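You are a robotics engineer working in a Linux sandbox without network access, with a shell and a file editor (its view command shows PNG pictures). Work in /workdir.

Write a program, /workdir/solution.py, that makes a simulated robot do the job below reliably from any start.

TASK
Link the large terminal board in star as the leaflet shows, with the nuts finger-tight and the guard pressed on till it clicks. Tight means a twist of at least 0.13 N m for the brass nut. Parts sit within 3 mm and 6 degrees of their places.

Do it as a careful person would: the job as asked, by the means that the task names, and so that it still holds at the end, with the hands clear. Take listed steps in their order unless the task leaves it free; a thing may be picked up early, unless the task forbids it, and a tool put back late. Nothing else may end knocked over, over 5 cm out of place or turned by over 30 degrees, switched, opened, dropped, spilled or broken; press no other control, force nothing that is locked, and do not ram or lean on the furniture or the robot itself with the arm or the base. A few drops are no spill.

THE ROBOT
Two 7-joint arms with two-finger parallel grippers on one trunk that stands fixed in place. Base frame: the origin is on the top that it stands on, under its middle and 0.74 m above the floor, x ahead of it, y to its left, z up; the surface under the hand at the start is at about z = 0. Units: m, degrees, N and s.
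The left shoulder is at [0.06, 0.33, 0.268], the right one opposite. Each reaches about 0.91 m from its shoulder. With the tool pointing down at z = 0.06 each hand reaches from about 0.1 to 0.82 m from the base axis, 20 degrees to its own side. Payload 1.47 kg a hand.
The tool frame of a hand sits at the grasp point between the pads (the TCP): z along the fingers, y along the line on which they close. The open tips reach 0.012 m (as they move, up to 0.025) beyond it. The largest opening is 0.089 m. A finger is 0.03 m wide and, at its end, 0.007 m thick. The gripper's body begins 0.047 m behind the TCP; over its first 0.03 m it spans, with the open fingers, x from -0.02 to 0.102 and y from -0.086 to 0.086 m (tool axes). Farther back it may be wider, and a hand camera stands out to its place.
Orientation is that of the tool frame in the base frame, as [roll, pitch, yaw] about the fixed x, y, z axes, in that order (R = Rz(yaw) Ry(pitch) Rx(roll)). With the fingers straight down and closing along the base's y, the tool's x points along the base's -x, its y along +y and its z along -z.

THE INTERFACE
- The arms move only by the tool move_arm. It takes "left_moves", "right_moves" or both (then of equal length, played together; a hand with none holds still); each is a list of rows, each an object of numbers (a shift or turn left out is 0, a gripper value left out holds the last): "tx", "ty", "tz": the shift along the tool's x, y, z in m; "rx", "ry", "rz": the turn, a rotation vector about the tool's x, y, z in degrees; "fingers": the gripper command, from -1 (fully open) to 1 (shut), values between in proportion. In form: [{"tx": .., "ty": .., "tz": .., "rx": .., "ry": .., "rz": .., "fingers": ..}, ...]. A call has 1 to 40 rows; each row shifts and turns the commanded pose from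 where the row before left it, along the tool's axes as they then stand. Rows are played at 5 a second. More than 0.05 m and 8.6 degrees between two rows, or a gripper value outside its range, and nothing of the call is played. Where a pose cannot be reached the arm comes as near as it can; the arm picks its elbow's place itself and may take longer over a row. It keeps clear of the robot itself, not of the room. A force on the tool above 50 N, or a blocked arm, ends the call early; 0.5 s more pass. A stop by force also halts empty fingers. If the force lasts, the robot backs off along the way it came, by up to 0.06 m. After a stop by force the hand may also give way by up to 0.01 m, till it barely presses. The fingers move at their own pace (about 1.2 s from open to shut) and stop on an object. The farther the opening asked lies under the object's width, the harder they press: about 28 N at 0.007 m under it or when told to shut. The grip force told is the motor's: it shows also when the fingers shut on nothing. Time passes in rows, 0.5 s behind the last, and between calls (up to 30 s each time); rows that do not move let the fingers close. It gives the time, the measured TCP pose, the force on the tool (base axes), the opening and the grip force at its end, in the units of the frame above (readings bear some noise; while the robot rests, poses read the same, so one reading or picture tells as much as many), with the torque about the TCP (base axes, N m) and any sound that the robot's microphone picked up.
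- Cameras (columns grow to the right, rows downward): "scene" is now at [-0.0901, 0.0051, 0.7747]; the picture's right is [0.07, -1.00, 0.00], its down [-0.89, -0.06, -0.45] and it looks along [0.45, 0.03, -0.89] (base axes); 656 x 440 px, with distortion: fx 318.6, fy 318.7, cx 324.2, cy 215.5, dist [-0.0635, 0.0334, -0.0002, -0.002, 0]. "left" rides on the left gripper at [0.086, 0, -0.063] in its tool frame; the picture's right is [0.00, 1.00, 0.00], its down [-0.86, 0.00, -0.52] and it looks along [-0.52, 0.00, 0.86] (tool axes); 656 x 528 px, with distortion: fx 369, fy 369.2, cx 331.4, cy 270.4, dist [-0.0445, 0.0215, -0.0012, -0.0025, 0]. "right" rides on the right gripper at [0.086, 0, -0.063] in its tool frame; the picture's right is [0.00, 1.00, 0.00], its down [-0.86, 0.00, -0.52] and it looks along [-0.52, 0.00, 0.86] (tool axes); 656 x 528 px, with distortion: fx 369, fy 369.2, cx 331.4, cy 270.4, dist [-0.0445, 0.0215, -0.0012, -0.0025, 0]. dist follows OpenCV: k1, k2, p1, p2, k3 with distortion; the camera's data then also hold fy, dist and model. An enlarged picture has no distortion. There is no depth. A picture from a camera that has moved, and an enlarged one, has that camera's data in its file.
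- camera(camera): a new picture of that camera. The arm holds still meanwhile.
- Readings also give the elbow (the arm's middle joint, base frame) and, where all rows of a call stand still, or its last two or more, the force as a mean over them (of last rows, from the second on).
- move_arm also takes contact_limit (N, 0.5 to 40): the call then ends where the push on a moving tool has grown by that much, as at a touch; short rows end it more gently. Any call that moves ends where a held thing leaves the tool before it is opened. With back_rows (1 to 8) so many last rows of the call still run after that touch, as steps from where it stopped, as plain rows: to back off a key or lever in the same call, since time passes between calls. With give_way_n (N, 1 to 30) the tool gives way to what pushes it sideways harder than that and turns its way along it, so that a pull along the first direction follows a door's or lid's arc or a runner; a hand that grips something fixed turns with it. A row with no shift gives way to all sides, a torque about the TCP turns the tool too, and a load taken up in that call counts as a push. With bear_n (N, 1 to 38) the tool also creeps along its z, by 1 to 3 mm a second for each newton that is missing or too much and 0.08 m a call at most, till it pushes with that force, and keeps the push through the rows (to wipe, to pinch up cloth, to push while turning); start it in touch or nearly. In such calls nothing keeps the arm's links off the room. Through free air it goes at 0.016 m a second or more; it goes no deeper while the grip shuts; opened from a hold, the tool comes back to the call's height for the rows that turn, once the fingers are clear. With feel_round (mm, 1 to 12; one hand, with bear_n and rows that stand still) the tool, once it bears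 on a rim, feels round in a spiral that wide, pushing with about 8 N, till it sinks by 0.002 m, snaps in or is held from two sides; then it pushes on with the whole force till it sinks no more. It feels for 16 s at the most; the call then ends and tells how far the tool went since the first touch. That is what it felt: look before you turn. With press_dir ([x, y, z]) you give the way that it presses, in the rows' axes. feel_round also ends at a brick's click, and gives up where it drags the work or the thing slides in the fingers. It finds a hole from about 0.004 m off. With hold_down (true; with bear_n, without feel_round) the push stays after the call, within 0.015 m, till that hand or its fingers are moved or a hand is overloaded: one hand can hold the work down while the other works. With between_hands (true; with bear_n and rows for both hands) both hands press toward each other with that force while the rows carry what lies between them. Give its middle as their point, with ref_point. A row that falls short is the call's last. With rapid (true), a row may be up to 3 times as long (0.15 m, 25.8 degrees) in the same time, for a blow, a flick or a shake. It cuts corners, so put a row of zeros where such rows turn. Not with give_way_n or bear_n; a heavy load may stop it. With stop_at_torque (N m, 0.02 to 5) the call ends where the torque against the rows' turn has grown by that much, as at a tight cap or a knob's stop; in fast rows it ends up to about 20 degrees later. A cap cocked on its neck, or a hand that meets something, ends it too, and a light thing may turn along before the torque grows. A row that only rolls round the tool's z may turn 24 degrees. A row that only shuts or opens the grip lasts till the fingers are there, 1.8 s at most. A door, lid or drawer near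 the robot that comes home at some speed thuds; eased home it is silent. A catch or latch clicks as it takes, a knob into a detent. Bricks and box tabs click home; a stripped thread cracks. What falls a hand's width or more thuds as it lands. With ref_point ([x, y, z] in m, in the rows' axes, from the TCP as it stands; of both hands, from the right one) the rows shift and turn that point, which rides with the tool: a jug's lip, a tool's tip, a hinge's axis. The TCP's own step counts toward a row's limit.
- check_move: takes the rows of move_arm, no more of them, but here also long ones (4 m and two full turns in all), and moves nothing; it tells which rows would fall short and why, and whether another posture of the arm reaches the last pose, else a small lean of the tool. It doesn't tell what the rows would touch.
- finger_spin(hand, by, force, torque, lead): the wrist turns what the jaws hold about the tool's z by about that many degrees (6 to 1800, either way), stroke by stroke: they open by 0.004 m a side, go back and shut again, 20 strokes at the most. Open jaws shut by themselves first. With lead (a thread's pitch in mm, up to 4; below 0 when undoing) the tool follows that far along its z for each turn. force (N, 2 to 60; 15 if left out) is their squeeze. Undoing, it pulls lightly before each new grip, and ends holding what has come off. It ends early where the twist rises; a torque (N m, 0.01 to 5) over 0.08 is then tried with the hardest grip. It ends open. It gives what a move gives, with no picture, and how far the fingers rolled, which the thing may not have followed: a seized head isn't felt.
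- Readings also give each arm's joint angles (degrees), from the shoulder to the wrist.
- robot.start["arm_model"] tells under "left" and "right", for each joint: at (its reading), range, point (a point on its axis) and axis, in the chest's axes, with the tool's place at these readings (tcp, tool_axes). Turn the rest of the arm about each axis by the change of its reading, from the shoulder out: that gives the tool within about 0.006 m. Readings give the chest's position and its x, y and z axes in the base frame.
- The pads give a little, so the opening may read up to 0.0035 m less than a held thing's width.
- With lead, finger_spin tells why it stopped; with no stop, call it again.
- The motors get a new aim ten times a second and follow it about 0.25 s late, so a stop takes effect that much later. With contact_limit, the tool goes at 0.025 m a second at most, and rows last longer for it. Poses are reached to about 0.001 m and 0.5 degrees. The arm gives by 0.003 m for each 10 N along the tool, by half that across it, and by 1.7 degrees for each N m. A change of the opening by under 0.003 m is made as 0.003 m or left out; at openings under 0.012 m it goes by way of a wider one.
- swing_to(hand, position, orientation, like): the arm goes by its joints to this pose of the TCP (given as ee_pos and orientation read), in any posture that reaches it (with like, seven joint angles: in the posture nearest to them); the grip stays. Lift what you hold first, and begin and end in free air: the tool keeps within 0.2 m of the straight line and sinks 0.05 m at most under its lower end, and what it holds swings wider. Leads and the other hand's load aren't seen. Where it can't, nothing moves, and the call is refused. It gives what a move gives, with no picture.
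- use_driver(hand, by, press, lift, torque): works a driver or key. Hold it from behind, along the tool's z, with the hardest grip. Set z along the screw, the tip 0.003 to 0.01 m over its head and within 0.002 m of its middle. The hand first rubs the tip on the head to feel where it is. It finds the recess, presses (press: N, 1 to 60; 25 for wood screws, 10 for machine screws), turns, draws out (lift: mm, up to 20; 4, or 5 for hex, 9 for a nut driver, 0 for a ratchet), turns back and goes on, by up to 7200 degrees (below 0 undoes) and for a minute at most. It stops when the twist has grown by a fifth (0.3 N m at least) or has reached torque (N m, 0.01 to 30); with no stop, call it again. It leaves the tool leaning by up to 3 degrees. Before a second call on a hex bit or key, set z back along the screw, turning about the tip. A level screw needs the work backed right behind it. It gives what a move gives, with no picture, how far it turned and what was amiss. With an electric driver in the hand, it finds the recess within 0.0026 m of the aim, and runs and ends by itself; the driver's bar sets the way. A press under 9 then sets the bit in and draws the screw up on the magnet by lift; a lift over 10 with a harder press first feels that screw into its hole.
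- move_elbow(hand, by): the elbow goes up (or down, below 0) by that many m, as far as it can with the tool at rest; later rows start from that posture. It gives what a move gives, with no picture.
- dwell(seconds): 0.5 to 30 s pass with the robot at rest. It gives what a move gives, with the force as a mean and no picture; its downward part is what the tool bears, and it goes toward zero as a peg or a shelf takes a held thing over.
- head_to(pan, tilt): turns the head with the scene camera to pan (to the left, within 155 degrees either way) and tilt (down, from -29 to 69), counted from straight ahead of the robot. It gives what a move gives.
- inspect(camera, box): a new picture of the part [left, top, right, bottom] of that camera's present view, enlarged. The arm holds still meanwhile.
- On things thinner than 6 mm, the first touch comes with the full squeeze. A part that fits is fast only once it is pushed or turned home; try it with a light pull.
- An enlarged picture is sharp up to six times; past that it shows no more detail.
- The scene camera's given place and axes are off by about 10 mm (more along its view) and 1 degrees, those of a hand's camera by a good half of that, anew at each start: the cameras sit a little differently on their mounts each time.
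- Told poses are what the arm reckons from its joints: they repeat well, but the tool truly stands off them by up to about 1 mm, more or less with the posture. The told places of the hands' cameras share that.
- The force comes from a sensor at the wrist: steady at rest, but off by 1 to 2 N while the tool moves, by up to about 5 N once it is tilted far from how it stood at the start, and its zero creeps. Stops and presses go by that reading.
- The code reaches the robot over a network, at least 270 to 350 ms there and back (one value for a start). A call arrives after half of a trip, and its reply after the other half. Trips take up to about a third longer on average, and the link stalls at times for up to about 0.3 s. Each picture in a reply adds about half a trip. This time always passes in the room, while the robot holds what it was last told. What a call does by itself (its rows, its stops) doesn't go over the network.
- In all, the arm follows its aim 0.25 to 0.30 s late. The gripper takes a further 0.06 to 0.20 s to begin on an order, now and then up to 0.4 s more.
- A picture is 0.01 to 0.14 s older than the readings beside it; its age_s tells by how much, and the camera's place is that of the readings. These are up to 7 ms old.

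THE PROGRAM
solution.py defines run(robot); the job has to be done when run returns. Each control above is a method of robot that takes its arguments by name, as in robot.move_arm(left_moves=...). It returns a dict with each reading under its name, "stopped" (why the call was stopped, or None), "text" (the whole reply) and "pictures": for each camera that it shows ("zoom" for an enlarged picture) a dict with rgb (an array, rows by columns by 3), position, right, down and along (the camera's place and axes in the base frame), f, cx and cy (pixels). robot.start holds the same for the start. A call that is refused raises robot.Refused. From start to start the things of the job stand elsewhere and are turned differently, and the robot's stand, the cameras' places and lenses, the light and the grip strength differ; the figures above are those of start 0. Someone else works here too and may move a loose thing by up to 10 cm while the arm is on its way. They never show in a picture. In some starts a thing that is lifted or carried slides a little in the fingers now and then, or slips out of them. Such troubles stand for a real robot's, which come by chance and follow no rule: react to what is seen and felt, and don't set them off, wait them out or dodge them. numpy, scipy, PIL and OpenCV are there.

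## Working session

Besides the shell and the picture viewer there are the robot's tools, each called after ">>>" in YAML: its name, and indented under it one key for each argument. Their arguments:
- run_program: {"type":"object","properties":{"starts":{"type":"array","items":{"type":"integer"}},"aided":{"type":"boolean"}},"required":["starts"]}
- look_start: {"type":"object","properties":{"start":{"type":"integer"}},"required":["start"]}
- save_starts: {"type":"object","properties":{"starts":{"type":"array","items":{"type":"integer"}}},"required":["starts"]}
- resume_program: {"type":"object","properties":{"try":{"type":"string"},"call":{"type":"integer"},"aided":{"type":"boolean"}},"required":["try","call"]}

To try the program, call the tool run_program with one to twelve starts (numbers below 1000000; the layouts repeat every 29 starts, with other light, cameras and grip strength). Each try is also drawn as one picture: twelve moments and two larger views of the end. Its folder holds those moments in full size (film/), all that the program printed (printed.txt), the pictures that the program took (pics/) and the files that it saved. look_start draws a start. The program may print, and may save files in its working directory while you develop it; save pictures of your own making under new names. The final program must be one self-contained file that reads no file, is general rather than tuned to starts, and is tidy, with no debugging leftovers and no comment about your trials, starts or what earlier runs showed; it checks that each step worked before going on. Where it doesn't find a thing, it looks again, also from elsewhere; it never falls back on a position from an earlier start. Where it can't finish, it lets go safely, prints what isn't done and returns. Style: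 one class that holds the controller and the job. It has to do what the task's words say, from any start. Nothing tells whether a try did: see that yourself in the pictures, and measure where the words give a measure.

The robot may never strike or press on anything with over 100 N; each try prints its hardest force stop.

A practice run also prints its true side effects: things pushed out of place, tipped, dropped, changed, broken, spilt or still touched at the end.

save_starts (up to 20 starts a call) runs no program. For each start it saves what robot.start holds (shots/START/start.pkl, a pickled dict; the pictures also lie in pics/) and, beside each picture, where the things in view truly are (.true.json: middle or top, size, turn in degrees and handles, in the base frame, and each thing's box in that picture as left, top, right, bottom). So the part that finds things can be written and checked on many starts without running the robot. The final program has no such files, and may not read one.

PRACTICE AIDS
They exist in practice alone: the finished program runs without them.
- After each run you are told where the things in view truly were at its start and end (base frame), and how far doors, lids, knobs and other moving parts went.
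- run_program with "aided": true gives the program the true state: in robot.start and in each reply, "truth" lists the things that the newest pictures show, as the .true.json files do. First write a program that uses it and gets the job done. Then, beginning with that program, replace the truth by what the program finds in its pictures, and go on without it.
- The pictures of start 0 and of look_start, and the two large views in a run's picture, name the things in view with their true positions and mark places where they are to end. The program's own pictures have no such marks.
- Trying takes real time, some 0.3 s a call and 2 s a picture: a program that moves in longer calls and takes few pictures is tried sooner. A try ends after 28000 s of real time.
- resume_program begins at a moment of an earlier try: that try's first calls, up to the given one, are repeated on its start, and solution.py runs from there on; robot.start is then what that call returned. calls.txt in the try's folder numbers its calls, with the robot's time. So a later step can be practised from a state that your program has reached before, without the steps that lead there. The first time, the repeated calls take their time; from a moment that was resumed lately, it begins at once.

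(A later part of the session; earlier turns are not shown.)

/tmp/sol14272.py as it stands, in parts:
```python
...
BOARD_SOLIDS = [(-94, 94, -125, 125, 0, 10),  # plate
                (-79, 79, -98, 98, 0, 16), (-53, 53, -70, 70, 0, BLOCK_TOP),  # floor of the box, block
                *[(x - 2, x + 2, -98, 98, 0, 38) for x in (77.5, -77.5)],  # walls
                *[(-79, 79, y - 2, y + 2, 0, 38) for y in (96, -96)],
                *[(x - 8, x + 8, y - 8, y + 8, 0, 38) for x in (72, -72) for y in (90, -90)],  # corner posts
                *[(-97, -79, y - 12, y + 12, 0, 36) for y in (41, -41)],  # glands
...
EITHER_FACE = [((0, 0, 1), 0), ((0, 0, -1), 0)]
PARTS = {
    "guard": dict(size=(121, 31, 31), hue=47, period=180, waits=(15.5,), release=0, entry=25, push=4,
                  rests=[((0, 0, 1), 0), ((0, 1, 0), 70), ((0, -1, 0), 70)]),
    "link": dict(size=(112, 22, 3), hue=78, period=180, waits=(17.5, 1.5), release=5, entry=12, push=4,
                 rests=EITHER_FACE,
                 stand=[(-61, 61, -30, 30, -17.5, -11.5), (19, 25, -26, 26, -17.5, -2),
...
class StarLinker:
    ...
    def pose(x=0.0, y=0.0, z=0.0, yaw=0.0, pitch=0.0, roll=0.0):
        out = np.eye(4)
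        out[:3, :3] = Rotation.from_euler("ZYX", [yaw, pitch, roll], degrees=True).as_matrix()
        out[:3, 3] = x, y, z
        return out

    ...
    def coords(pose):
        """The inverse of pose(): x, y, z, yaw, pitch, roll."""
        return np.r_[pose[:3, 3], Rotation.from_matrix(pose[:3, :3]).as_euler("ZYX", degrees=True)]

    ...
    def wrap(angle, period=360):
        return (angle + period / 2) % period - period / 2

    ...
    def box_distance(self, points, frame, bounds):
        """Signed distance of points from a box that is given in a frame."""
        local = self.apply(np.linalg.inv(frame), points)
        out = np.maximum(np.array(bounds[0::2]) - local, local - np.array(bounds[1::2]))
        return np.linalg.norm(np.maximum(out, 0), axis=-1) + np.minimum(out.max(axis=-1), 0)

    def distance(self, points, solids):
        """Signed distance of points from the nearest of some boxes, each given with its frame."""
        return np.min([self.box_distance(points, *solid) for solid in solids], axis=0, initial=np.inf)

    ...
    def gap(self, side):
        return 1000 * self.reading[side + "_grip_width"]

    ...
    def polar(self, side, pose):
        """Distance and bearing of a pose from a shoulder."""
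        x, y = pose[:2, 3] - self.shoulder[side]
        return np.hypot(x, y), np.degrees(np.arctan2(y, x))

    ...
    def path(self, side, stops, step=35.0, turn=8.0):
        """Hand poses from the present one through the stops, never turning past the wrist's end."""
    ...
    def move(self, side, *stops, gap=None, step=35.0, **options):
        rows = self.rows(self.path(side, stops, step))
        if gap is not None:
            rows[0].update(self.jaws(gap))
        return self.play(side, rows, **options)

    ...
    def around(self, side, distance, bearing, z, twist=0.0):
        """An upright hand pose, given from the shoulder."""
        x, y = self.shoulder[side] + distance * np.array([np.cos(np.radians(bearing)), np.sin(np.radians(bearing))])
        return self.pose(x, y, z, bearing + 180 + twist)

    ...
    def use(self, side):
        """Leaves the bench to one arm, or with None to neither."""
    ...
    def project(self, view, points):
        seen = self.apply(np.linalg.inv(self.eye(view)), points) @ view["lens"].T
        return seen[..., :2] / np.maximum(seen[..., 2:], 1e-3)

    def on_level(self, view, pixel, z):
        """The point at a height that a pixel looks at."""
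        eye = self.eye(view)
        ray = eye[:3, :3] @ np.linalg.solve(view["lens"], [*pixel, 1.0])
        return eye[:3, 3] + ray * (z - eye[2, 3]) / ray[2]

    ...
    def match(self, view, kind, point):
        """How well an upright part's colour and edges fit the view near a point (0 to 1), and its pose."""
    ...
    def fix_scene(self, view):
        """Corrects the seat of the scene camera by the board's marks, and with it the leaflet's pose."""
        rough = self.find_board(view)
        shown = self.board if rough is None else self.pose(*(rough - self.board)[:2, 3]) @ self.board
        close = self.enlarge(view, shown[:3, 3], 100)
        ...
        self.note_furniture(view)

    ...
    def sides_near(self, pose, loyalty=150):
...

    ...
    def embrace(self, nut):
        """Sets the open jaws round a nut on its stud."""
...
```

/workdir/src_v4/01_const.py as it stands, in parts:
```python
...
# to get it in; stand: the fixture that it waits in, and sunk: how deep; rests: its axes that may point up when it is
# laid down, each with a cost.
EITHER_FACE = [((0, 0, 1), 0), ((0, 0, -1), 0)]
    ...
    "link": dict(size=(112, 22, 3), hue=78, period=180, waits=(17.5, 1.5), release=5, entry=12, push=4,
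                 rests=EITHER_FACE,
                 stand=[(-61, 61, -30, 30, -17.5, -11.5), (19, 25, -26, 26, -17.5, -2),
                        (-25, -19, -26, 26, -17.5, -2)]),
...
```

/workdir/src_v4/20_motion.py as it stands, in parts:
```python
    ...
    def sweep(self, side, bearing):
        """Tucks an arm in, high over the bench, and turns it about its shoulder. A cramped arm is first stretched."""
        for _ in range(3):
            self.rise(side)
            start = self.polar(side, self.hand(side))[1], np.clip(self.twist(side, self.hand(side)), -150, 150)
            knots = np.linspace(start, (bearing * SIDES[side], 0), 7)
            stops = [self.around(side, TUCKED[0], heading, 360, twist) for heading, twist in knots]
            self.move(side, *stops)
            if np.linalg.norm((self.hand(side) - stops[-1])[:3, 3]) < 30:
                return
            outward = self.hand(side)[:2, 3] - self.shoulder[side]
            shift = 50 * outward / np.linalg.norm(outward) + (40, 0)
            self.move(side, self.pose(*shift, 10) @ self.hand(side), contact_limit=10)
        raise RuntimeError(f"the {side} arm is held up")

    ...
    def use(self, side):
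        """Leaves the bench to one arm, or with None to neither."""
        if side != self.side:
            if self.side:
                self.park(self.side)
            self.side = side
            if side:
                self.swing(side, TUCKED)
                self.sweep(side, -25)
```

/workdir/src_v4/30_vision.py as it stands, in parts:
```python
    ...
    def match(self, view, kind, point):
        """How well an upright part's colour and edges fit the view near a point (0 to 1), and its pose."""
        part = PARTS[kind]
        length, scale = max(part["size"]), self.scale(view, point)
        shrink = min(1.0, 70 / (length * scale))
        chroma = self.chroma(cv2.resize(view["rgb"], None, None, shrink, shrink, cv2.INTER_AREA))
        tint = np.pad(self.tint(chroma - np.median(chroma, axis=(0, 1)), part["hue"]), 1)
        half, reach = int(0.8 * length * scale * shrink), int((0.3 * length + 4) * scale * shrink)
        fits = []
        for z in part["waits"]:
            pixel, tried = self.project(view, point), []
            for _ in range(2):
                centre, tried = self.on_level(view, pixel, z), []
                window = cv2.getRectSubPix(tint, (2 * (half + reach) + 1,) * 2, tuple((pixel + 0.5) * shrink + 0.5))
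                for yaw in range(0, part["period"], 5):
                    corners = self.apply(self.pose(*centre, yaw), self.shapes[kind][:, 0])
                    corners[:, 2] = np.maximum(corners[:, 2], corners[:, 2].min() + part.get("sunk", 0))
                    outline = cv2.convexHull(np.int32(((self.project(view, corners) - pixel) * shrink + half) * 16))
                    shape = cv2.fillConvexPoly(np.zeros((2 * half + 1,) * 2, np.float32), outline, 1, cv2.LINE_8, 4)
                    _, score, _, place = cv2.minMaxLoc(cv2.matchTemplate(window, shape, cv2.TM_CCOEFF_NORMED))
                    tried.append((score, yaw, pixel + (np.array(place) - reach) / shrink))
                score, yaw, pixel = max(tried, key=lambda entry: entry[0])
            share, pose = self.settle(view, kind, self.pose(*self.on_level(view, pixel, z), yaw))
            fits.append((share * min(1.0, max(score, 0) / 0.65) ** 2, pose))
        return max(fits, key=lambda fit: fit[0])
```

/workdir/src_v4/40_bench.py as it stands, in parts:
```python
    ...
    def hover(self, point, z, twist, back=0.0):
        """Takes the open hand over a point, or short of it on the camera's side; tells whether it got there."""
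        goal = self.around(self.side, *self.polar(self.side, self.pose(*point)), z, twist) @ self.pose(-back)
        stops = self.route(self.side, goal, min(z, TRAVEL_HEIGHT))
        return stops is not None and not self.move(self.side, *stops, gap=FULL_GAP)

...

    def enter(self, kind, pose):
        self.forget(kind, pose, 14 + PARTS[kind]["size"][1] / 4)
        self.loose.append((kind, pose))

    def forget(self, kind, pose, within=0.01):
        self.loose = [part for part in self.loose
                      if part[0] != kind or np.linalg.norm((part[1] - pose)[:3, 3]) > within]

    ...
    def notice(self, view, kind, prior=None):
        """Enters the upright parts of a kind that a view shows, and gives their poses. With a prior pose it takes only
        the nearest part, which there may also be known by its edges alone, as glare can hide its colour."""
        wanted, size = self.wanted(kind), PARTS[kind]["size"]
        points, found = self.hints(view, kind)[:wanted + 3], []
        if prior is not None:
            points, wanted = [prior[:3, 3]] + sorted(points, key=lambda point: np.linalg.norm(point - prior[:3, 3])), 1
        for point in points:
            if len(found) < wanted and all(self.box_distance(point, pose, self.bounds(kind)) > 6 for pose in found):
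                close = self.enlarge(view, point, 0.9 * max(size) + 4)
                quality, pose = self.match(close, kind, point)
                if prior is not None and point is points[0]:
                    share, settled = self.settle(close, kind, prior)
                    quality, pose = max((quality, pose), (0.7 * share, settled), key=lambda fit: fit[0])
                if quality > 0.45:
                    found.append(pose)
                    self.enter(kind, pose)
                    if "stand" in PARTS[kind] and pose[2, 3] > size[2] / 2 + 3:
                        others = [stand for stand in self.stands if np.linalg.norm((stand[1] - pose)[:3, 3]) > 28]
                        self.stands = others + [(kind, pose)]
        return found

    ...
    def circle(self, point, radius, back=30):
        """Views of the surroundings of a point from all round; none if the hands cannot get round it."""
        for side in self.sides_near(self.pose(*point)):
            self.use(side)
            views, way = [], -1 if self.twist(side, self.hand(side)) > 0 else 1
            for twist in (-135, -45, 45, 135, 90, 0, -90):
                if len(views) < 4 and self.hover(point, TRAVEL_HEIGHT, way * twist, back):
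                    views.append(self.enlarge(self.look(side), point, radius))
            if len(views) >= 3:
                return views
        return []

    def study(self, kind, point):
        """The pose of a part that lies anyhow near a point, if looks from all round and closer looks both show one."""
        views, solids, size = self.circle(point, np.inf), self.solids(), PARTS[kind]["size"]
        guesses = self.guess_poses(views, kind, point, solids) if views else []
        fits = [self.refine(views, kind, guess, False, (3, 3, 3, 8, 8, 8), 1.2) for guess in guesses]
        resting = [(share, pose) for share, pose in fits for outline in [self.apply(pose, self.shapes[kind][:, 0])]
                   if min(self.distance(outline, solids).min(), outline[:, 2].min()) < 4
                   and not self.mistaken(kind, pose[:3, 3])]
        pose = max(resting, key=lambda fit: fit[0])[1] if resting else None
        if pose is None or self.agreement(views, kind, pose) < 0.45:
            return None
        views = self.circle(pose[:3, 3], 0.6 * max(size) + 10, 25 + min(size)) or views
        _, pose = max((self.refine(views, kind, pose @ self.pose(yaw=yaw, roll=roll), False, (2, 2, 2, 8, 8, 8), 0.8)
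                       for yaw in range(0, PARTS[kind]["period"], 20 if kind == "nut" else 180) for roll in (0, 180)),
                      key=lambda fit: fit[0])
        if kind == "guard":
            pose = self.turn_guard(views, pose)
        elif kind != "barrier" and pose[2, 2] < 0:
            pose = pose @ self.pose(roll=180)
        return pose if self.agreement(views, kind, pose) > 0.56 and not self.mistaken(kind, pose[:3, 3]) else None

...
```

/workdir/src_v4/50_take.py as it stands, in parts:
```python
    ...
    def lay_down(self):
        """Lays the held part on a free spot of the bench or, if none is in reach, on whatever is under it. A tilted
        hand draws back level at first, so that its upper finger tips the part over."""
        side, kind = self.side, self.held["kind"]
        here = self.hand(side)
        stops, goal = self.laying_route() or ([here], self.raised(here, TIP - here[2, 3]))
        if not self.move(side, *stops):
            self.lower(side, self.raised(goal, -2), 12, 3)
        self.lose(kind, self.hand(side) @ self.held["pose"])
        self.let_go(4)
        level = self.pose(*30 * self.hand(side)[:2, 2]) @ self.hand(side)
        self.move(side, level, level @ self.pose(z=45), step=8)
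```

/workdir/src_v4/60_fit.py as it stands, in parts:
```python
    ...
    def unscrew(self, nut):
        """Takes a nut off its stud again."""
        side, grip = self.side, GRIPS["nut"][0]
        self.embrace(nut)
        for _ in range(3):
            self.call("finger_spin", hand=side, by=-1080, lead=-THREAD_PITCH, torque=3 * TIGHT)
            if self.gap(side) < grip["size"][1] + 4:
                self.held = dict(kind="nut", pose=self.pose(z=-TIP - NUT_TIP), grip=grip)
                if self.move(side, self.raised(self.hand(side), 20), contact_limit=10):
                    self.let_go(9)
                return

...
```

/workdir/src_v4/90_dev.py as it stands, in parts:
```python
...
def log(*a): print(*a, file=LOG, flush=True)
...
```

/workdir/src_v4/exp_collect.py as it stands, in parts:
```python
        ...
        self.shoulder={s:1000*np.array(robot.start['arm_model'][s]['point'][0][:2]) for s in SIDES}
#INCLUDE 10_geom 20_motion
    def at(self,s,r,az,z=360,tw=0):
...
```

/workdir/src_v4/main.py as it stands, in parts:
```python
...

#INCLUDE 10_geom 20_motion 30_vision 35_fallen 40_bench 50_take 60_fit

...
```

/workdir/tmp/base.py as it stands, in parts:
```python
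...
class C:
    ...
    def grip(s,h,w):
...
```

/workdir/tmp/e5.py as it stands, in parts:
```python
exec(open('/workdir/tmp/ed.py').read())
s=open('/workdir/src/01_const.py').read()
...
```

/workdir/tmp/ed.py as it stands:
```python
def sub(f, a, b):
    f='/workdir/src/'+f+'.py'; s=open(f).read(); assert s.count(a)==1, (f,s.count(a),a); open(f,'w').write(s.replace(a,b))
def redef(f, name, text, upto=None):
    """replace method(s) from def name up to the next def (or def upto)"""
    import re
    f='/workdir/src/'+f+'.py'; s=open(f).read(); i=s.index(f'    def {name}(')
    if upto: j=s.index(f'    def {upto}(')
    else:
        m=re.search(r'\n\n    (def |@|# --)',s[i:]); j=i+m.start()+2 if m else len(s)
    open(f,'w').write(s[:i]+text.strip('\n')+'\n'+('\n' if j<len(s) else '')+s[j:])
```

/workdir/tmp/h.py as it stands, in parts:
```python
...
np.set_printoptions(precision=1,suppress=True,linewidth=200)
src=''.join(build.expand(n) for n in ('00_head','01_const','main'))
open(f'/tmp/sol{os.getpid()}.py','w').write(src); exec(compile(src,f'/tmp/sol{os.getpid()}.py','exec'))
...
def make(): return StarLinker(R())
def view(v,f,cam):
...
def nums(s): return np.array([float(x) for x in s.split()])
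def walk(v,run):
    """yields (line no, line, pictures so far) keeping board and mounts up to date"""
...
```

```bash
cd /workdir && sed -n 117,160p runs/034_start279/log.txt | cut -c1-200 | grep -v -E "camera|inspect"; sed -n 264,404p runs/034_start279/log.txt | cut -c1-170 | grep -v -E "camera|inspect" | head -90
```

```text
> study nut [324.7 -43.9 112. ]
  #90 t215 move_arm l [19]  [294.7 -39.  149.7  -9.6   0.   -0. ] F [-0.4 -0.3  0. ] g88.9 
  #93 t220 move_arm l [14]  [320.5 -73.6 150.1  80.2  -0.2   0.1] F [ 0.  -0.2  0.5] g88.9 
  #96 t224 move_arm l [14]  [353.9 -48.4 150.5 170.6  -0.1   0.2] F [-0.1 -0.5  0.1] g88.9 
  #99 t229 move_arm l [14]  [ 330.   -14.5  149.9 -100.    -0.1    0.2] F [-0.5 -0.4  0.2] g88.9 
  #102 t243 move_arm l [5]  [ 244.4    2.2  150.4 -109.     0.1   -0.3] F [-0.3 -0.3  0.2] g88.9 
  #106 t248 move_arm l [14]  [266.1 -42.6 150.4 160.5   0.   -0.1] F [ 0.  -0.1  0.2] g88.9 
  #110 t253 move_arm l [14]  [221.2 -62.4 150.   70.4   0.    0. ] F [-0.3 -0.8  0. ] g88.9 
  #114 t258 move_arm l [14]  [200.1 -19.2 150.1 -19.4  -0.3  -0.2] F [-0.2 -0.9  0.4] g88.9 
< study = [233.3 -30.8   8.7 -62.   -0.3 -89.8] err [ 0.3  0.2 -0.3] yaw -0.0 tilt 90 q [0.69, 0.92] (12.1s)
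< plan_grasp nut =  left cost 80 gap 31.6 grip 2 [233.3 -30.8  27.7  28.    0.    0. ] (1.7s)
  #118 t265 move_arm l [9]  [242.5 -48.8 102.7  28.    0.1   0.2] F [-0.2 -0.8  0.6] g88.9 
  #119 t266 move_arm l [1]  [233.5 -30.6 102.2  28.1  -0.2  -0. ] F [-0.7 -0.7  0.7] g31.5 
  #120 t270 move_arm l [3] {'contact_limit': 8} [233.6 -30.6  47.8  28.1  -0.2   0.1] F [-0.1 -0.7  0.2] g31.5 
  #121 t272 move_arm l [6] {'contact_limit': 8} [233.2 -31.1  27.9  28.    0.5  -0. ] F [ 0.3 -0.7  0.5] g31.5 
  #122 t273 move_arm l [1]  [233.3 -31.   27.9  28.1   0.5   0. ] F [-0.1 -0.7  0.5] g19.8 
  #123 t275 move_arm l [3] {'contact_limit': 20} [233.4 -30.8  49.7  28.    0.5   0. ] F [-0.5 -0.5  0.2] g19.8 
< take nut = True  (0.0s)
< pick = None  (13.9s)
> lay_down
< laying_route [ 530.   330.    27.  -150.3   56.    -0. ] [543.6 337.8  15.9  -5.   29.6 161.1] (6.5s)
  #126 t289 move_arm l [28]  [ 530.   330.3   72.4 -150.3   56.1    0.2] F [-0.3 -0.6 -0.4] g19.8 
  #127 t292 move_arm l [2] {'contact_limit': 8} [ 530.5  329.    42.8 -150.4   56.1    0.2] F [-0.5 -0.5 -0.6] g19.8 
  #128 t294 move_arm l [5] {'contact_limit': 3} [ 530.1  330.3   26.4 -149.9   56.2    0.1] F [-1.6 -0.7  1.2] g19.8 
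  #129 t295 move_arm l [1]  [ 529.7  331.2   26.5 -150.2   56.2   -0.4] F [-1.3  1.   1.8] g23.2 
  #130 t298 move_arm l [10]  [ 475.5  299.6   50.8 -150.3   56.1   -0.3] F [-0.7 -0.5 -0.8] g23.2 
< lay_down = None [] (6.5s)
> pick nut [22.5 45.  61.   0.   0.   0. ]
> study nut [543.7 338.2  15.3]
  #131 check: no left hand would fall short: row 3, 4 (row 3: joint 1, 3, 5 at its end (1 is at the shoulder); short by 0.009 m and 14.0 degrees; another posture of th
  #132 check: no left hand would fall short: row 2, 3, 4, 5, 6 (row 2: joint 3, 5 at its end (1 is at the shoulder); short by 0.002 m and 8.0 degrees; another posture 
  #134 t304 move_arm l [31]  [507.7 340.3 338.8 -77.4  17.6   0.3] F [-0.6 -0.6 -0.4] g88.9 ['left hand out of reach, approached as far as the arm can: row 21 (row 21: joint 5, 6 at its end (1 is at t
> study nut [392.4 -88.7 111.4]
  #222 check: no left hand would fall short: row 2, 3, 4 (row 2: joint 6, 7 at its end (1 is at the shoulder); short by 0.006 m and 35.0 degrees; another posture of th
  #223 check: no left hand would fall short: row 3, 4, 5, 6 (row 3: joint 6, 7 at its end (1 is at the shoulder); short by 0.006 m and 35.0 degrees; another posture of
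  #224 check: no left hand would fall short: row 1, 2, 3, 4 (row 1: joint 6, 7 at its end (1 is at the shoulder); short by 0.092 m and 0.0 degrees; another posture of 
  #225 check: no left hand would fall short: row 1, 2, 3, 4, 5, 6 (row 1: joint 6, 7 at its end (1 is at the shoulder); short by 0.092 m and 0.0 degrees; another postu
  #226 check: no left hand would fall short: row 2, 3 (row 2: joint 6, 7 at its end (1 is at the shoulder); short by 0.013 m and 18.0 degrees; another posture of the a
  #227 check: no left hand would fall short: row 4, 5, 6 (row 4: joint 6, 7 at its end (1 is at the shoulder); short by 0.006 m and 7.0 degrees; another posture of the
  #228 check: no left hand would fall short: row 1, 2, 3 (row 1: joint 6, 7 at its end (1 is at the shoulder); short by 0.092 m and 0.0 degrees; another posture of the
  #229 check: no left hand would fall short: row 1, 2, 3, 4, 5, 6 (row 1: joint 6, 7 at its end (1 is at the shoulder); short by 0.092 m and 0.0 degrees; another postu
  #231 t612 move_arm l [9]  [422.  -91.8 150.2 173.6  -0.1   0.1] F [ 0.3 -0.6  0.4] g88.9 
  #234 t617 move_arm l [14]  [396.2 -59.  150.2 -96.6   0.1   0.3] F [ 0.  -0.7  0.1] g88.9 
  #237 t621 move_arm l [8]  [ 415.9  -69.8  150.7 -141.6   -0.2    0. ] F [-0.1 -0.6  0.3] g88.9 
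  #240 t625 move_arm l [14]  [ 410.  -111.3  148.6  128.4    0.2   -0.2] F [ 0.4 -0.6  0. ] g88.9 
  #242 check: no left hand would fall short: row 2, 3, 4 (row 2: joint 6, 7 at its end (1 is at the shoulder); short by 0.018 m and 44.0 degrees; another posture of th
  #243 check: no left hand would fall short: row 2, 3, 4, 5, 6 (row 2: joint 6, 7 at its end (1 is at the shoulder); short by 0.003 m and 11.0 degrees; another posture
  #244 check: no left hand would fall short: row 1, 2, 3, 4 (row 1: joint 6 at its end (1 is at the shoulder); short by 0.192 m and 0.0 degrees; another posture of the
  #245 check: no left hand would fall short: row 1, 2, 3, 4, 5, 6 (row 1: joint 6 at its end (1 is at the shoulder); short by 0.192 m and 0.0 degrees; another posture 
  #246 check: no left hand would fall short: row 2, 3 (row 2: joint 6, 7 at its end (1 is at the shoulder); short by 0.005 m and 25.0 degrees; another posture of the a
  #247 check: no left hand would fall short: row 3, 4, 5, 6 (row 3: joint 6, 7 at its end (1 is at the shoulder); short by 0.001 m and 5.0 degrees; another posture of 
  #248 check: no left hand would fall short: row 1, 2, 3 (row 1: joint 6 at its end (1 is at the shoulder); short by 0.192 m and 0.0 degrees; another posture of the ar
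  #249 check: no left hand would fall short: row 1, 2, 3, 4, 5, 6 (row 1: joint 6 at its end (1 is at the shoulder); short by 0.192 m and 0.0 degrees; another posture 
  #251 t643 move_arm l [9]  [445.4 -67.6 149.  176.3   0.2   0. ] F [-0.3 -0.7  0.3] g88.9 
  #255 t648 move_arm l [14]  [412.  -30.2 150.2 -93.   -0.1  -0.1] F [-0.1 -0.5  0.5] g88.9 
  #259 t652 move_arm l [8]  [ 436.5  -41.9  149.7 -138.7   -0.1    0. ] F [-0.1 -0.8  0.2] g88.9 
  #263 t658 move_arm l [14]  [432.8 -91.4 149.9 131.7   0.3   0. ] F [ 0.  -0.4  0.7] g88.9 
< study = [410.  -65.6  41.4 -38.8  -0.    0.5] err [ 0.  -0.6  0.4] yaw 0.2 tilt 0 q [0.6, 0.93] (12.8s)
< plan_grasp nut =  left cost 68 gap 22 grip 0 [ 411.4  -65.    66.4 -158.8   15.     0. ] (10.6s)
  #267 t673 move_arm l [11]  [ 419.4  -83.7  141.8 -159.2   14.7   -0.2] F [-0.2 -0.2  0.3] g88.9 
  #268 t675 move_arm l [1]  [ 411.   -65.6  141.3 -158.5   15.3   -0.3] F [ 0.  -0.3  0.2] g21.7 
  #269 t678 move_arm l [3] {'contact_limit': 8} [ 411.6  -64.5   86.3 -158.9   15.     0.1] F [ 0.  -0.6  0.1] g21.7 
  #270 t680 move_arm l [5] {'contact_limit': 8} [ 411.7  -65.4   66.2 -158.9   15.     0.1] F [ 0.  -0.5 -0.1] g21.7 
  #271 t682 move_arm l [1]  [ 411.8  -65.5   66.2 -158.9   15.     0.2] F [-0.1 -0.7  0.1] g16.7 
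  #272 t684 move_arm l [3] {'contact_limit': 20} [ 411.7  -64.9   88.4 -158.9   15.     0.2] F [ 0.2 -0.7 -0.3] g16.7 
< take nut = True  (0.0s)
< pick = None  (23.4s)
> carry [22.5  0.  61.   0.   0.   0. ]
  #274 t688 move_arm l [13]  [ 383.9 -102.4  115.3  120.1   14.5    0.2] F [ 0.6 -0.5  0.7] g16.7 
  #275 t689 move_arm l [1] {'contact_limit': 5} [ 383.1 -102.   106.6  119.7   14.5    0.2] F [ 0.2 -0.8  0.8] g16.7 
< carry = [ 22.5   0.   61.  120.    0.    0. ]  (0.1s)
> insert [ 22.5   0.   61.  120.    0.    0. ]
< fix_board = None board [ 360.4 -100.2    0.2   -0.2    0.     0. ] mount [-5.1  1.2  6.6 -0.3 -0.1  0.3] (0.0s)
< check_hold = None moved [ 0.  0.  0. -0.  0.  0.] err [ 0.1 -0.4 -0.2] yaw -0.4 tilt 0 (1.3s)
  #278 t693 move_arm l [2] {'contact_limit': 8} [ 384.1 -101.8   97.4  119.7   14.6    0.2] F [ 0.6 -0.4  0.8] g16.7 
  #279 t695 move_arm l [5] {'contact_limit': 4} [ 383.5 -101.6   86.2  120.2   14.6    0.2] F [ 0.5 -1.2  1.5] g16.7 ["stopped in row 5 (left hand): the force on the tool
< insert = True  (1.3s)
  #280 t696 move_arm l [1]  [ 383.5 -101.6   86.1  120.2   14.6    0.2] F [ 0.5 -1.   1. ] g26.2 
> screw_home [22.5  0.  52.   0.   0.   0. ] [ 22.5   0.   61.  120.    0.    0. ]
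  #281 t697 move_arm l [1]  [ 384.1 -101.6  101.   120.3   14.4    0.5] F [ 0.3 -0.6  0.5] g26.2 
  #282 t698 move_arm l [2]  [ 382.6 -100.6  101.1  120.     0.2    0.2] F [-0.4 -0.4  0.6] g26.2 
  #283 t700 move_arm l [2] {'contact_limit': 8} [ 382.7 -100.   100.3  119.5   -0.2   -0.2] F [ 0.1 -0.8  0.6] g26.2 
  #284 t701 move_arm l [4] {'contact_limit': 5} [ 383.  -100.1   84.9  120.     0.1    0.1] F [ 0.4 -0.5  0.2] g26.2 
  #285 t762 finger_spin l [1080.0] {'lead': 1.5, 'torque': 0.2} [382.5 -99.6  82.2 119.7  -0.5   0.3] F [-0.3 -0.8  0.3] g26.2 ['fingers rolled: 900.0', 'strokes: 6']
  #286 t763 move_arm l [1]  [382.3 -99.6  81.1 119.7  -0.5   0.3] F [ 0.1 -0.6  0.5] g26.2 
  #287 t812 finger_spin l [630.0] {'lead': 1.5, 'torque': 0.2} [ 382.4 -100.3   78.3 -150.5   -0.9   -1. ] F [ 0.3 -0.4  0. ] g26.2 ['fingers rolled: 630.0', 'strokes: 5'
  #288 t813 move_arm l [1]  [ 382.4 -100.3   78.4 -150.5   -0.9   -1. ] F [ 0.1 -0.3  0.1] g26.2 
  #289 t841 finger_spin l [360.0] {'lead': 1.5, 'torque': 0.2} [ 383.3 -100.5   77.3 -150.6   -0.9   -0.9] F [-0.1 -0.6  0.2] g26.2 ['fingers rolled: 360.0', 'strokes: 4'
  #290 t842 move_arm l [1]  [ 383.5 -100.3   76.3 -150.6   -0.9   -0.9] F [ 0.3 -0.5  0.3] g26.2 
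  #291 t877 finger_spin l [360.0] {'lead': 1.5, 'torque': 0.2} [ 382.8 -100.2   74.7  -74.6    0.5   -1.1] F [-0.1 -0.7  0.4] g26.2 ['fingers rolled: 272.0', 'strokes: 5'
  #292 t878 move_arm l [1]  [ 382.6 -100.1   75.8  -74.6    0.5   -1.1] F [ 0.3 -0.7 -0.2] g26.2 
  #293 t890 finger_spin l [360.0] {'lead': 1.5, 'torque': 0.2} [ 382.7 -100.4   75.7  -77.5    0.5   -0.9] F [ 0.2 -0.9  0.7] g26.2 ['fingers rolled: 1.0', 'strokes: 2', 
< run_down = [-0.01, True]  (0.2s)
  #294 t892 move_arm l [3]  [ 382.2 -100.6  150.7  -77.5    0.5   -0.9] F [ 0.1 -0.9  0.9] g26.2 
  #295 t894 move_arm l [1]  [ 382.2 -100.7  150.3  -77.5    0.5   -0.9] F [ 0.6 -0.8  0.6] g88.5 
< fix_board = None board [ 360.  -100.2    0.    -0.2    0.     0. ] mount [-5.1  1.2  6.6 -0.3 -0.1  0.3] (0.0s)
< seen_at nut = [ 0.3 -0.5 -0.5 42.5 -0.1  0.4] q 0.85 (0.2s)
< screw_home = True  (0.4s)
< fit = None [('nut', [0.427, 0.217, 0.005], -45.0, 0), ('nut', [0.382, -0.055, 0.052], 45.0, 180), ('nut', [0.382, -0.1, 0.052], 103.0, 0)] (32.9s)
> fit nut [ 22.5 -45.   52.    0.    0.    0. ]
> pick nut [ 22.5 -45.   61.    0.    0.    0. ]
< plan_grasp nut =  left cost 6 gap 29 grip 0 [ 425.3  217.4   27.  -103.9    0.     0. ] (1.6s)
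  #299 t901 move_arm l [13]  [ 444.8  212.8  101.7 -103.6    0.    -0.1] F [ 0.3 -1.  -0.1] g88.5 
< match nut = [0.92, [427.5 216.2   5.   15.4   0.    0. ]] err [ 0.5 -0.8  0. ] yaw 0.4 tilt 0 (0.2s)
< settle nut = [0.92, [427.5 216.2   5.   15.4   0.    0. ]] err [ 0.5 -0.8  0. ] yaw 0.4 tilt 0 (0.1s)
< plan_grasp nut =  left cost 4 gap 29 grip 0 [ 427.5  216.2   27.  -164.6    0.     0. ] (1.5s)
  #303 t907 move_arm l [12]  [ 432.3  196.7  101.8 -164.7   -0.1   -0.1] F [ 0.2 -1.2  0.6] g88.5 
< match nut = [0.93, [427.2 216.3   5.   15.4   0.    0. ]] err [ 0.2 -0.7  0. ] yaw 0.4 tilt 0 (0.2s)
< settle nut = [0.93, [427.2 216.3   5.   15.4   0.    0. ]] err [ 0.2 -0.7  0. ] yaw 0.4 tilt 0 (0.1s)
< plan_grasp nut =  left cost 1 gap 29 grip 0 [ 427.2  216.3   27.  -164.6    0.     0. ] (1.7s)
  #307 t912 move_arm l [1]  [ 427.7  216.6  102.3 -164.9    0.3    0.1] F [ 0.3 -0.5  0.3] g29.3 
  #308 t916 move_arm l [3] {'contact_limit': 8} [ 427.3  216.4   47.5 -164.4   -0.2   -0.1] F [ 0.3 -0.9  0.2] g29.3 
  #309 t918 move_arm l [6] {'contact_limit': 8} [ 427.3  215.5   26.1 -164.9    0.2    0.1] F [ 0.3 -0.6  0.4] g29.3 
  #310 t920 move_arm l [1]  [ 427.3  215.6   26.3 -164.9    0.3    0.1] F [ 0.3 -0.4  0.3] g6.5 
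  #311 t921 move_arm l [1]  [ 427.3  215.6   26.3 -164.9    0.3    0.1] F [ 0.6 -0.5  0.3] g28.5 
  #312 t923 move_arm l [3]  [ 427.4  217.1  102.4 -164.4   -0.1   -0.1] F [ 0.2 -0.6  0.7] g28.9 
< take nut = False  (0.0s)
> study nut [427.2 216.3   5. ]
  #314 t927 move_arm l [16]  [413.9 242.6 149.8 -62.5   0.    0.1] F [ 0.4 -0.7  0.3] g88.5 
  #317 t932 move_arm l [14]  [ 453.   229.6  149.6 -152.    -0.4    0.2] F [-0.1 -0.8  0.2] g88.5 
  #320 t936 move_arm l [14]  [441.8 190.2 150.5 117.9  -0.1   0. ] F [ 0.6 -0.4  0.6] g88.5 
  #322 check: no left hand would fall short: row 2, 3, 4 (row 2: joint 6, 7 at its end (1 is at the shoulder); short by 0.013 m and 30.0 degrees; another posture of th
```

```bash
cd /workdir && grep -n -A14 "laying_route" runs/034_start280/log.txt | cut -c1-230 | head -60; grep -n -E "joint 6|swing_to|laying_route" runs/034_start277/log.txt | cut -c1-100 | awk -F: '{print $1": "substr($0,index($0,$2),70)}' | awk 'NR==1||/swing|laying/||!(p~/check/){print} {p=$0}' | head -40
```

```text
718:< laying_route [ 434.6 -496.8   38.3  154.6  -35.8   -0.1] [ 412.9 -486.5   24.    66.     0.    -0. ] (16.1s)
719-  #686 t1674 move_arm r [21]  [ 434.4 -496.3   83.1  154.7  -35.8   -0.1] F [0.3 0.3 0.3] g40.0 
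720-  #687 t1676 move_arm r [2] {'contact_limit': 8} [ 434.4 -496.4   54.3  154.7  -35.8   -0.2] F [0.5 0.2 0.4] g40.0 
721-  #688 t1678 move_arm r [5] {'contact_limit': 3} [ 434.3 -497.5   41.8  154.6  -35.8   -0.1] F [0.3 1.  1. ] g40.0 ["stopped in row 5 (right hand): the force on the tool changed by as much as was asked; the commanded pose now 
722-  #689 t1680 move_arm r [1]  [ 434.3 -497.5   41.7  154.7  -35.8   -0.1] F [0.2 0.5 0.6] g43.7 
723-  #690 t1683 move_arm r [9]  [ 474.4 -515.2   78.3  154.7  -35.8   -0.2] F [0.3 0.7 0.6] g43.7 
724-< lay_down = None [] (16.1s)
725-> pick barrier [-25.   22.5  60.    0.    0.    0. ]
726-> study barrier [ 412.7 -487.2   27.5]
727-  #691 t1686 move_arm r [3]  [ 475.2 -514.5  150.   154.6  -35.9    0. ] F [ 0.2  0.8 -0.2] g43.7 
728-  #692 t1691 move_arm r [20]  [ 127.5 -601.   361.   104.2   -0.1    0.1] F [-0.2 -0.3  0.6] g43.7 
729-  #693 t1698 swing_to r []  [ 159.2 -727.5  359.8  104.    -0.2    0.1] F [0.2 0.2 0.1] g43.7 
730-  #694 t1702 swing_to l []  [ 127.9  601.8  360.7 -103.9    0.2    0.2] F [-0.3 -0.8  0. ] g88.5 
731-  #695 t1707 move_arm l [19]  [312.5 211.5 359.9 154.8  -0.1   0.2] F [-0.4 -0.5 -0.1] g88.5 
732-  #696 check: no left hand would fall short: row 3, 4 (row 3: the arm is stretched; short by 0.189 m and 46.0 degrees; no clear posture reaches the last pose from here
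--
974:< laying_route [ 461.  -415.2   24.3  168.    -0.7    0.1] [ 461.  -415.3    2.   -12.    -0.    90. ] (2.8s)
975-  #949 t2177 move_arm r [15]  [ 461.2 -415.3   69.9  168.3   -0.3    0. ] F [-0.4  0.4  0. ] g47.9 
976-  #950 t2180 move_arm r [2] {'contact_limit': 8} [ 460.6 -415.2   39.6  167.7   -1.1    0.1] F [-0.4  0.5 -0.5] g47.9 
977-  #951 t2182 move_arm r [5] {'contact_limit': 3} [ 461.2 -415.6   24.9  168.2   -0.5    0. ] F [-0.4  0.3  0.5] g47.9 ["stopped in row 5 (right hand): the force on the tool changed by as much as was asked; the commanded pose n
978-  #952 t2183 move_arm r [1]  [ 461.4 -415.7   24.8  168.2   -0.5    0. ] F [-0.2  0.1  0.4] g52.1 
979-  #953 t2185 move_arm r [7]  [ 461.9 -415.4   69.9  168.2   -0.5    0. ] F [0.3 0.7 0.1] g52.1 
980-< lay_down = None [] (2.9s)
981-> pick barrier [-25.  -22.5  60.    0.    0.    0. ]
982-> study barrier [ 461.3 -415.6    2.6]
983-  #955 t2191 move_arm r [21]  [ 445.3 -391.   150.1  -57.     0.2   -0.4] F [-0.4  0.5  0.2] g88.8 
984-  #956 camera {'camera': 'right'}
985-  #958 t2196 move_arm r [14]  [ 486.1 -399.3  150.3 -147.1    0.2    0.3] F [0.  0.4 0.1] g88.8 
986-  #959 camera {'camera': 'right'}
987-  #961 t2200 move_arm r [14]  [ 477.8 -440.4  149.9  122.9   -0.2   -0.1] F [-0.5  0.5  0.5] g88.8 
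988-  #962 camera {'camera': 'right'}
--
1015:< laying_route [ 402.4 -402.8   43.4  167.4  -38.3    0. ] [ 377.5 -397.2   24.    78.     0.    -0. ] (8.7s)
1016-  #992 t2266 move_arm r [24]  [ 402.1 -402.7   87.7  167.5  -38.3    0. ] F [-0.1  0.7 -0.2] g40.0 
1017-  #993 t2269 move_arm r [2] {'contact_limit': 8} [ 402.6 -403.    59.7  167.5  -38.2    0. ] F [ 0.   0.9 -0.2] g40.0 
1018-  #994 t2271 move_arm r [6] {'contact_limit': 3} [ 402.5 -403.2   42.8  166.9  -38.8    0.1] F [-0.3  0.5  1.1] g40.0 ["stopped in row 6 (right hand): the force on the tool changed by as much as was asked; the commanded pose 
1019-  #995 t2273 move_arm r [1]  [ 402.5 -403.2   42.7  167.   -38.8    0.1] F [0.2 0.8 0.2] g44.0 
1020-  #996 t2276 move_arm r [9]  [ 447.9 -413.2   77.7  167.   -38.8    0.1] F [-0.1  1.2  0.2] g44.0 
1021-< lay_down = None [] (8.7s)
1022-> pick barrier [-25.  -22.5  60.    0.    0.    0. ]
1023-> study barrier [ 377.5 -397.4   23.6]
1024-  #998 t2282 move_arm r [22]  [ 352.6 -413.7  149.9   32.9   -0.1   -0.2] F [0.  0.4 0.2] g88.8 
1025-  #999 camera {'camera': 'right'}
1026-  #1001 t2286 move_arm r [14]  [ 393.6 -422.9  149.8  123.2   -0.1    0.1] F [-0.3  0.   0.2] g88.8 
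1027-  #1002 camera {'camera': 'right'}
1028-  #1004 t2291 move_arm r [14]  [ 403.1 -381.4  150.8 -147.2    0.2    0.1] F [-0.3  0.4  0.1] g88.8 
1029-  #1005 camera {'camera': 'right'}
--
1092:< laying_route [ 434.6 -496.8   42.7  155.6  -38.     0. ] [ 402.8 -482.4   24.   156.     0.     0. ] (15.2s)
1093-  #1072 t2437 move_arm r [26]  [ 435.7 -496.2   87.5  156.   -37.8   -0.3] F [-0.1  1.   0.1] g3.9 
1094-  #1073 t2439 move_arm r [2] {'contact_limit': 8} [ 434.9 -497.4   58.7  155.9  -38.3    0. ] F [0.2 0.8 0.1] g3.9 
1095-  #1074 t2442 move_arm r [6] {'contact_limit': 3} [ 434.6 -496.2   43.2  155.2  -37.7    0.3] F [-0.1  0.8  1.9] g3.9 ["stopped in row 6 (right hand): the force on the tool changed by as much as was asked; the commanded pose 
1096-  #1075 t2443 move_arm r [1]  [ 434.6 -496.2   43.2  155.2  -37.7    0.3] F [0.1 0.6 0.7] g8.1 
1097-  #1076 t2446 move_arm r [9]  [ 475.7 -515.2   78.6  155.2  -37.7    0.3] F [0.2 0.8 0.4] g8.1 
1098-< lay_down = None [] (15.3s)
1099-> pick barrier [-25.  -22.5  60.    0.    0.    0. ]
1100-> study barrier [ 403.  -481.8   24.3]
1101-  #1077 t2449 move_arm r [3]  [ 475.8 -514.9  150.2  155.2  -37.6    0.3] F [-0.1  0.5 -0.1] g8.1 
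1102-  #1078 t2454 move_arm r [20]  [ 128.1 -602.5  360.5  104.    -0.2   -0.1] F [-0.6  0.5  0.1] g8.1 
1103-  #1079 t2458 swing_to r []  [ 159.3 -727.3  360.   104.    -0.2    0.1] F [-0.2 -0.1  0.3] g8.1 
3:   #3 t14 swing_to l []  [ 159.   727.8  360.5 -103.8    0.1    0.1] F 
5:   #5 t23 swing_to r []  [ 159.1 -727.8  360.1  103.8    0.2    0. ] F 
8:   #7 t30 swing_to l []  [ 127.7  601.3  360.1 -104.    -0.2    0. ] F 
21:   #23 t66 swing_to l []  [ 159.2  727.6  360.3 -103.8    0.     0.1] F
22:   #24 t71 swing_to r []  [ 127.6 -601.6  360.3  104.2    0.2   -0.1] F
37:   #40 t105 swing_to r []  [ 159.3 -727.4  359.7  104.    -0.1   -0.1] 
53:   #49 t117 swing_to l []  [ 128.3  601.9  360.3 -103.8   -0.2    0.1] 
202:   #161 t503 swing_to l []  [ 158.8  727.5  359.7 -104.     0.1    0.3]
203:   #162 t507 swing_to r []  [ 127.4 -601.7  360.   104.     0.    -0.1]
388:   #378 check: no right hand would fall short: row 2, 3, 4 (row 2: join
667:   #685 t1412 swing_to l []  [ 127.6  601.6  360.3 -104.1   -0.1   -0.1
718:   #725 t1506 swing_to l []  [ 159.1  727.6  360.1 -104.1    0.     0.1
719:   #726 t1511 swing_to r []  [ 128.1 -601.8  360.   104.1    0.2   -0.1
745: < laying_route [ 334.3 -634.7   31.2   72.    56.     0. ] [ 330.7 -64
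927:   #933 t2070 swing_to r []  [ 159.3 -728.2  359.6  104.     0.2    0.1
928:   #934 t2074 swing_to l []  [ 127.6  601.6  360.  -103.9    0.1    0.1
943:   #947 t2116 swing_to l []  [ 158.9  727.7  359.7 -103.8   -0.1    0. 
944:   #948 t2120 swing_to r []  [ 127.9 -601.7  359.5  103.9    0.2   -0.2
1053:   #1070 t2273 swing_to r []  [ 159.  -727.7  360.5  103.9   -0.1   -0.
1054:   #1071 t2277 swing_to l []  [ 128.   601.2  360.  -104.     0.2    0.
1081:   #1096 t2320 swing_to l []  [ 159.   728.   359.9 -103.7    0.1    0.
1082:   #1097 t2325 swing_to r []  [ 127.4 -601.6  360.1  104.     0.1    0.
1106:   #1128 t2390 swing_to r []  [ 158.8 -728.   359.8  103.9   -0.2   -0.
1107:   #1129 t2394 swing_to l []  [ 127.7  601.8  359.9 -104.2   -0.1   -0.
1132: < laying_route [ 410.   330.    24.7 -135.     0.4    0.2] [409.9 329.
1173: < laying_route [410.  330.   43.6 134.6 -38.1   0. ] [392.1 348.1  24.
1248: < laying_route [461.  244.8  44.  123.  -38.2   0. ] [442.1 274.   24.
1316:   #1332 t2769 swing_to l []  [ 159.7  727.6  360.5 -104.1    0.1   -0.
1317:   #1333 t2773 swing_to r []  [ 127.5 -601.5  360.2  104.    -0.1   -0.
1471:   #1476 t3042 swing_to r []  [ 158.9 -728.3  360.4  103.9   -0.1   -0.
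1476:   #1479 t3050 swing_to r []  [ 128.3 -601.6  360.   104.1    0.     0.
1509: < laying_route [ 461.  -415.2   40.3  168.6   -0.   -56. ] [ 467.4 -38
1549: < laying_route [ 334.3 -634.7   39.8  131.9    0.   -56. ] [ 354.5 -61
1614:   #1616 t3332 swing_to r []  [ 159.1 -727.6  359.9  104.1    0.     0.
```

```bash
cd /workdir && python3 - <<'E'
exec(open('tmp/ed.py').read())
# 1: glare
sub('01_const','''# laid down, each with a cost.''','''# laid down, each with a cost; glares: it may look white.''')
sub('01_const','''                 rests=EITHER_FACE,
                 stand=''','''                 rests=EITHER_FACE, glares=True,
                 stand=''')
sub('30_vision','''        """How well an upright part's colour and edges fit the view near a point (0 to 1), and its pose."""''','''        """How well an upright part's colour or glare, and its edges, fit the view near a point (0 to 1); its pose."""''')
sub('30_vision','''        chroma = self.chroma(cv2.resize(view["rgb"], None, None, shrink, shrink, cv2.INTER_AREA))
        tint = np.pad(self.tint(chroma - np.median(chroma, axis=(0, 1)), part["hue"]), 1)
''','''        rgb = cv2.resize(view["rgb"], None, None, shrink, shrink, cv2.INTER_AREA)
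        chroma, light = self.chroma(rgb), rgb[..., :2].sum(axis=-1)
        cues = [self.tint(chroma - np.median(chroma, axis=(0, 1)), part["hue"])]
        if "glares" in part:
            cues.append(np.float32(np.clip(light / np.percentile(light, 98) - 0.85, 0, 0.15)))
''')
sub('30_vision','''        for z in part["waits"]:
            pixel, tried = self.project(view, point), []''','''        for z, cue in itertools.product(part["waits"], [np.pad(cue, 1) for cue in cues]):
            pixel = self.project(view, point)''')
sub('30_vision','cv2.getRectSubPix(tint, ','cv2.getRectSubPix(cue, ')
# stand registration, study
sub('40_bench','''        self.loose.append((kind, pose))
''','''        self.loose.append((kind, pose))
        if self.on_stand(kind, pose):
            others = [stand for stand in self.stands if np.linalg.norm((stand[1] - pose)[:3, 3]) > 28]
            self.stands = others + [(kind, pose)]
''')
sub('40_bench','''    def enter(self, kind, pose):
''','''    def on_stand(self, kind, pose):
        """Whether a part is posed as in its stand: level, at that height, and off the board."""
        return ("stand" in PARTS[kind] and abs(pose[2, 2]) > 0.997 and abs(pose[2, 3] - PARTS[kind]["waits"][0]) < 2.5
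                and self.box_distance(pose[:3, 3], self.board, BOARD_SOLIDS[0]) > 30)

    def enter(self, kind, pose):
''')
sub('40_bench','''                    if "stand" in PARTS[kind] and pose[2, 3] > size[2] / 2 + 3:
                        others = [stand for stand in self.stands if np.linalg.norm((stand[1] - pose)[:3, 3]) > 28]
                        self.stands = others + [(kind, pose)]
''','')
sub('40_bench','''                   if min(self.distance(outline, solids).min(), outline[:, 2].min()) < 4
''','''                   if (self.on_stand(kind, pose) or min(self.distance(outline, solids).min(), outline[:, 2].min()) < 4)
''')
# 2: flipped wrist
sub('20_motion','''        """Leaves the bench to one arm, or with None to neither."""
        if side != self.side:
''','''        """Leaves the bench to one arm, or with None to neither. An arm whose wrist has flipped over comes anew."""
        if side != self.side or side and self.reading[side + "_joint angles"][5] < 10:
''')
sub('60_fit','''        for _ in range(3):
            self.embrace(nut)
''','''        for _ in range(3):
            self.use(self.side)
            self.embrace(nut)
''')
sub('60_fit','''            if self.gap(side) < grip["size"][1] + 4:''','''            if abs(self.gap(side) - grip["size"][1]) < 4:''')
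# 3
sub('50_take','or ([here], self.raised','or ([here, here], self.raised')
sub('50_take','''level @ self.pose(z=45), step=8)
''','''level @ self.pose(z=45), step=8)
        self.move(side, stops[-2])
''')
sub('40_bench','''        goal = self.around(self.side, *self.polar(self.side, self.pose(*point)), z, twist) @ self.pose(-back)
''','''        distance, bearing = self.polar(self.side, self.pose(*point))
        goal = self.around(self.side, max(distance, 200), bearing, z, twist) @ self.pose(-back)
''')
sub('40_bench','''        for side in self.sides_near(self.pose(*point)):
            self.use(side)
            views, way''','''        near, far = self.sides_near(self.pose(*point))
        for side in (near, far, near):
            self.use(side)
            views, way''')
E
cat > tmp/m2.py <<'E'
exec(open('/workdir/tmp/h.py').read())
v=make()
for run in sorted(glob.glob('/workdir/runs/'+sys.argv[1])):
    if not os.path.exists(run+'/log.txt'): continue
    for n,l,got in walk(v,run):
        m=re.match(r'< fix_scene.*mount \[(.*?)\]',l)
        if m: v.mount_error['scene']=v.pose(*nums(m[1]))
        m=re.match(r'< match link = \[(\S+), \[(.*?)\]\] err \[(.*?)\] yaw (\S+) tilt (\S+)',l)
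        if m and v.step==0:
            old=nums(m[2]); true=old[:3]-nums(m[3]); f,c,_=got[-1]; vw=view(v,f,c)
            pt=v.on_level(vw,np.array(vw['rgb'].shape[1::-1])/2,17.5) if float(m[1])<.45 else old[:3]
            if np.linalg.norm(pt-true)>60: pt=np.r_[(true[:2]+old[:2])/2,17.5]
            q,p=v.match(vw,'link',pt)
            print(os.path.basename(run),n,c,'old',m[1],nums(m[3]),'new %.2f'%q,p[:3,3]-true,'%.1f'%v.wrap(v.coords(p)[3]-old[3]+float(m[4]),180),flush=True)
E
python3 tmp/m2.py 034_start278; python3 tmp/m2.py '032_*'
```

```text
034_start278 63 left old 0.19 [-45.5   3.9 -16.5] new 0.87 [-1.   0.7 -0.5] -0.1
034_start278 67 left old 0.29 [-46.5   1.2 -16.5] new 0.55 [-0.9  0.  -0.5] -0.1
034_start278 73 left old 0.13 [-40.4 -16.6  -0.5] new 0.87 [-1.1  0.3 -0.5] -0.1
034_start278 77 left old 0.10 [-41.6 -13.8  -0.5] new 0.91 [-0.5  0.4 -0.5] -0.1
034_start278 91 right old 0.28 [-45.6   2.4 -16.5] new 0.90 [ 0.   0.3 -0.5] -0.2
034_start278 95 right old 0.15 [-37.  -15.8  -0.5] new 0.94 [ 0.2  0.3 -0.5] -0.2
032_start256 42 scene old 0.88 [ 0.6 -0.2 -0.5] new 0.88 [ 1.  -0.6 -0.5] -0.2
032_start256 58 left old 0.80 [ 0.7 -0.7 -0.5] new 0.81 [ 0.9 -0.9 -0.5] -0.1
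032_start257 42 scene old 0.85 [ 0.6  1.5 -0.5] new 0.85 [ 0.4  1.4 -0.5] -0.1
032_start257 58 left old 0.77 [-0.8 -0.4 -0.5] new 0.77 [-0.9 -0.4 -0.5] -0.1
032_start258 43 scene old 0.80 [-1.1  0.5 -0.5] new 0.79 [-0.7 -0.1 -0.5] 0.1
032_start258 59 left old 0.85 [ 0.2  0.4 -0.5] new 0.85 [ 0.2  0.5 -0.5] 0.2
032_start259 43 scene old 0.87 [ 0.2  0.1 -0.5] new 0.88 [-0.1  0.4 -0.5] -0.2
032_start259 65 left old 0.78 [ 0.6  0.5 -0.5] new 0.78 [ 0.5  0.5 -0.5] 0.2
032_start260 43 scene old 0.91 [-0.3 -0.8 -0.5] new 0.91 [ 0.  -0.5 -0.5] 0.2
032_start260 59 left old 0.89 [ 0.   0.8 -0.5] new 0.88 [-0.1  0.8 -0.5] -0.2
032_start261 43 scene old 0.88 [ 1.1 -0.7 -0.5] new 0.86 [ 1.8 -0.1 -0.5] -0.4
032_start261 59 left old 0.84 [ 0.2  0.  -0.5] new 0.84 [ 0.1  0.2 -0.5] -0.0
032_start262 43 scene old 0.93 [-0.4 -0.6 -0.5] new 0.93 [-0.5 -0.5 -0.5] -0.0
032_start262 59 left old 0.85 [ 0.4  0.2 -0.5] new 0.85 [ 0.4  0.3 -0.5] 0.1
032_start263 63 left old 0.92 [ 0.5  1.  -0.5] new 0.91 [ 0.5  1.3 -0.5] 0.2
032_start263 67 left old 0.83 [ 0.1  0.6 -0.5] new 0.82 [-0.   0.7 -0.5] 0.0
032_start264 58 left old 0.92 [ 0.4  0.8 -0.5] new 0.90 [-0.1  1.2 -0.5] 0.2
032_start264 62 left old 0.85 [ 0.7  0.2 -0.5] new 0.84 [ 0.5  0.1 -0.5] 0.1
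032_start265 61 left old 0.88 [-0.7  1.3 -0.5] new 0.91 [-0.9  0.9 -0.5] 0.4
032_start265 65 left old 0.80 [ 0.4  0.4 -0.5] new 0.81 [ 0.4  0.2 -0.5] 0.3
032_start266 42 scene old 0.88 [-2.9  0.9 -0.5] new 0.89 [-3.3  0.6 -0.5] 0.4
032_start266 58 left old 0.85 [-0.8 -0.9 -0.5] new 0.85 [-0.7 -0.8 -0.5] -0.0
032_start267 43 scene old 0.83 [ 0.9 -0.9 -0.5] new 0.83 [ 1.  -0.7 -0.5] -0.1
032_start267 59 left old 0.79 [ 0.4  1.4 -0.5] new 0.79 [ 0.3  1.3 -0.5] 0.2
```

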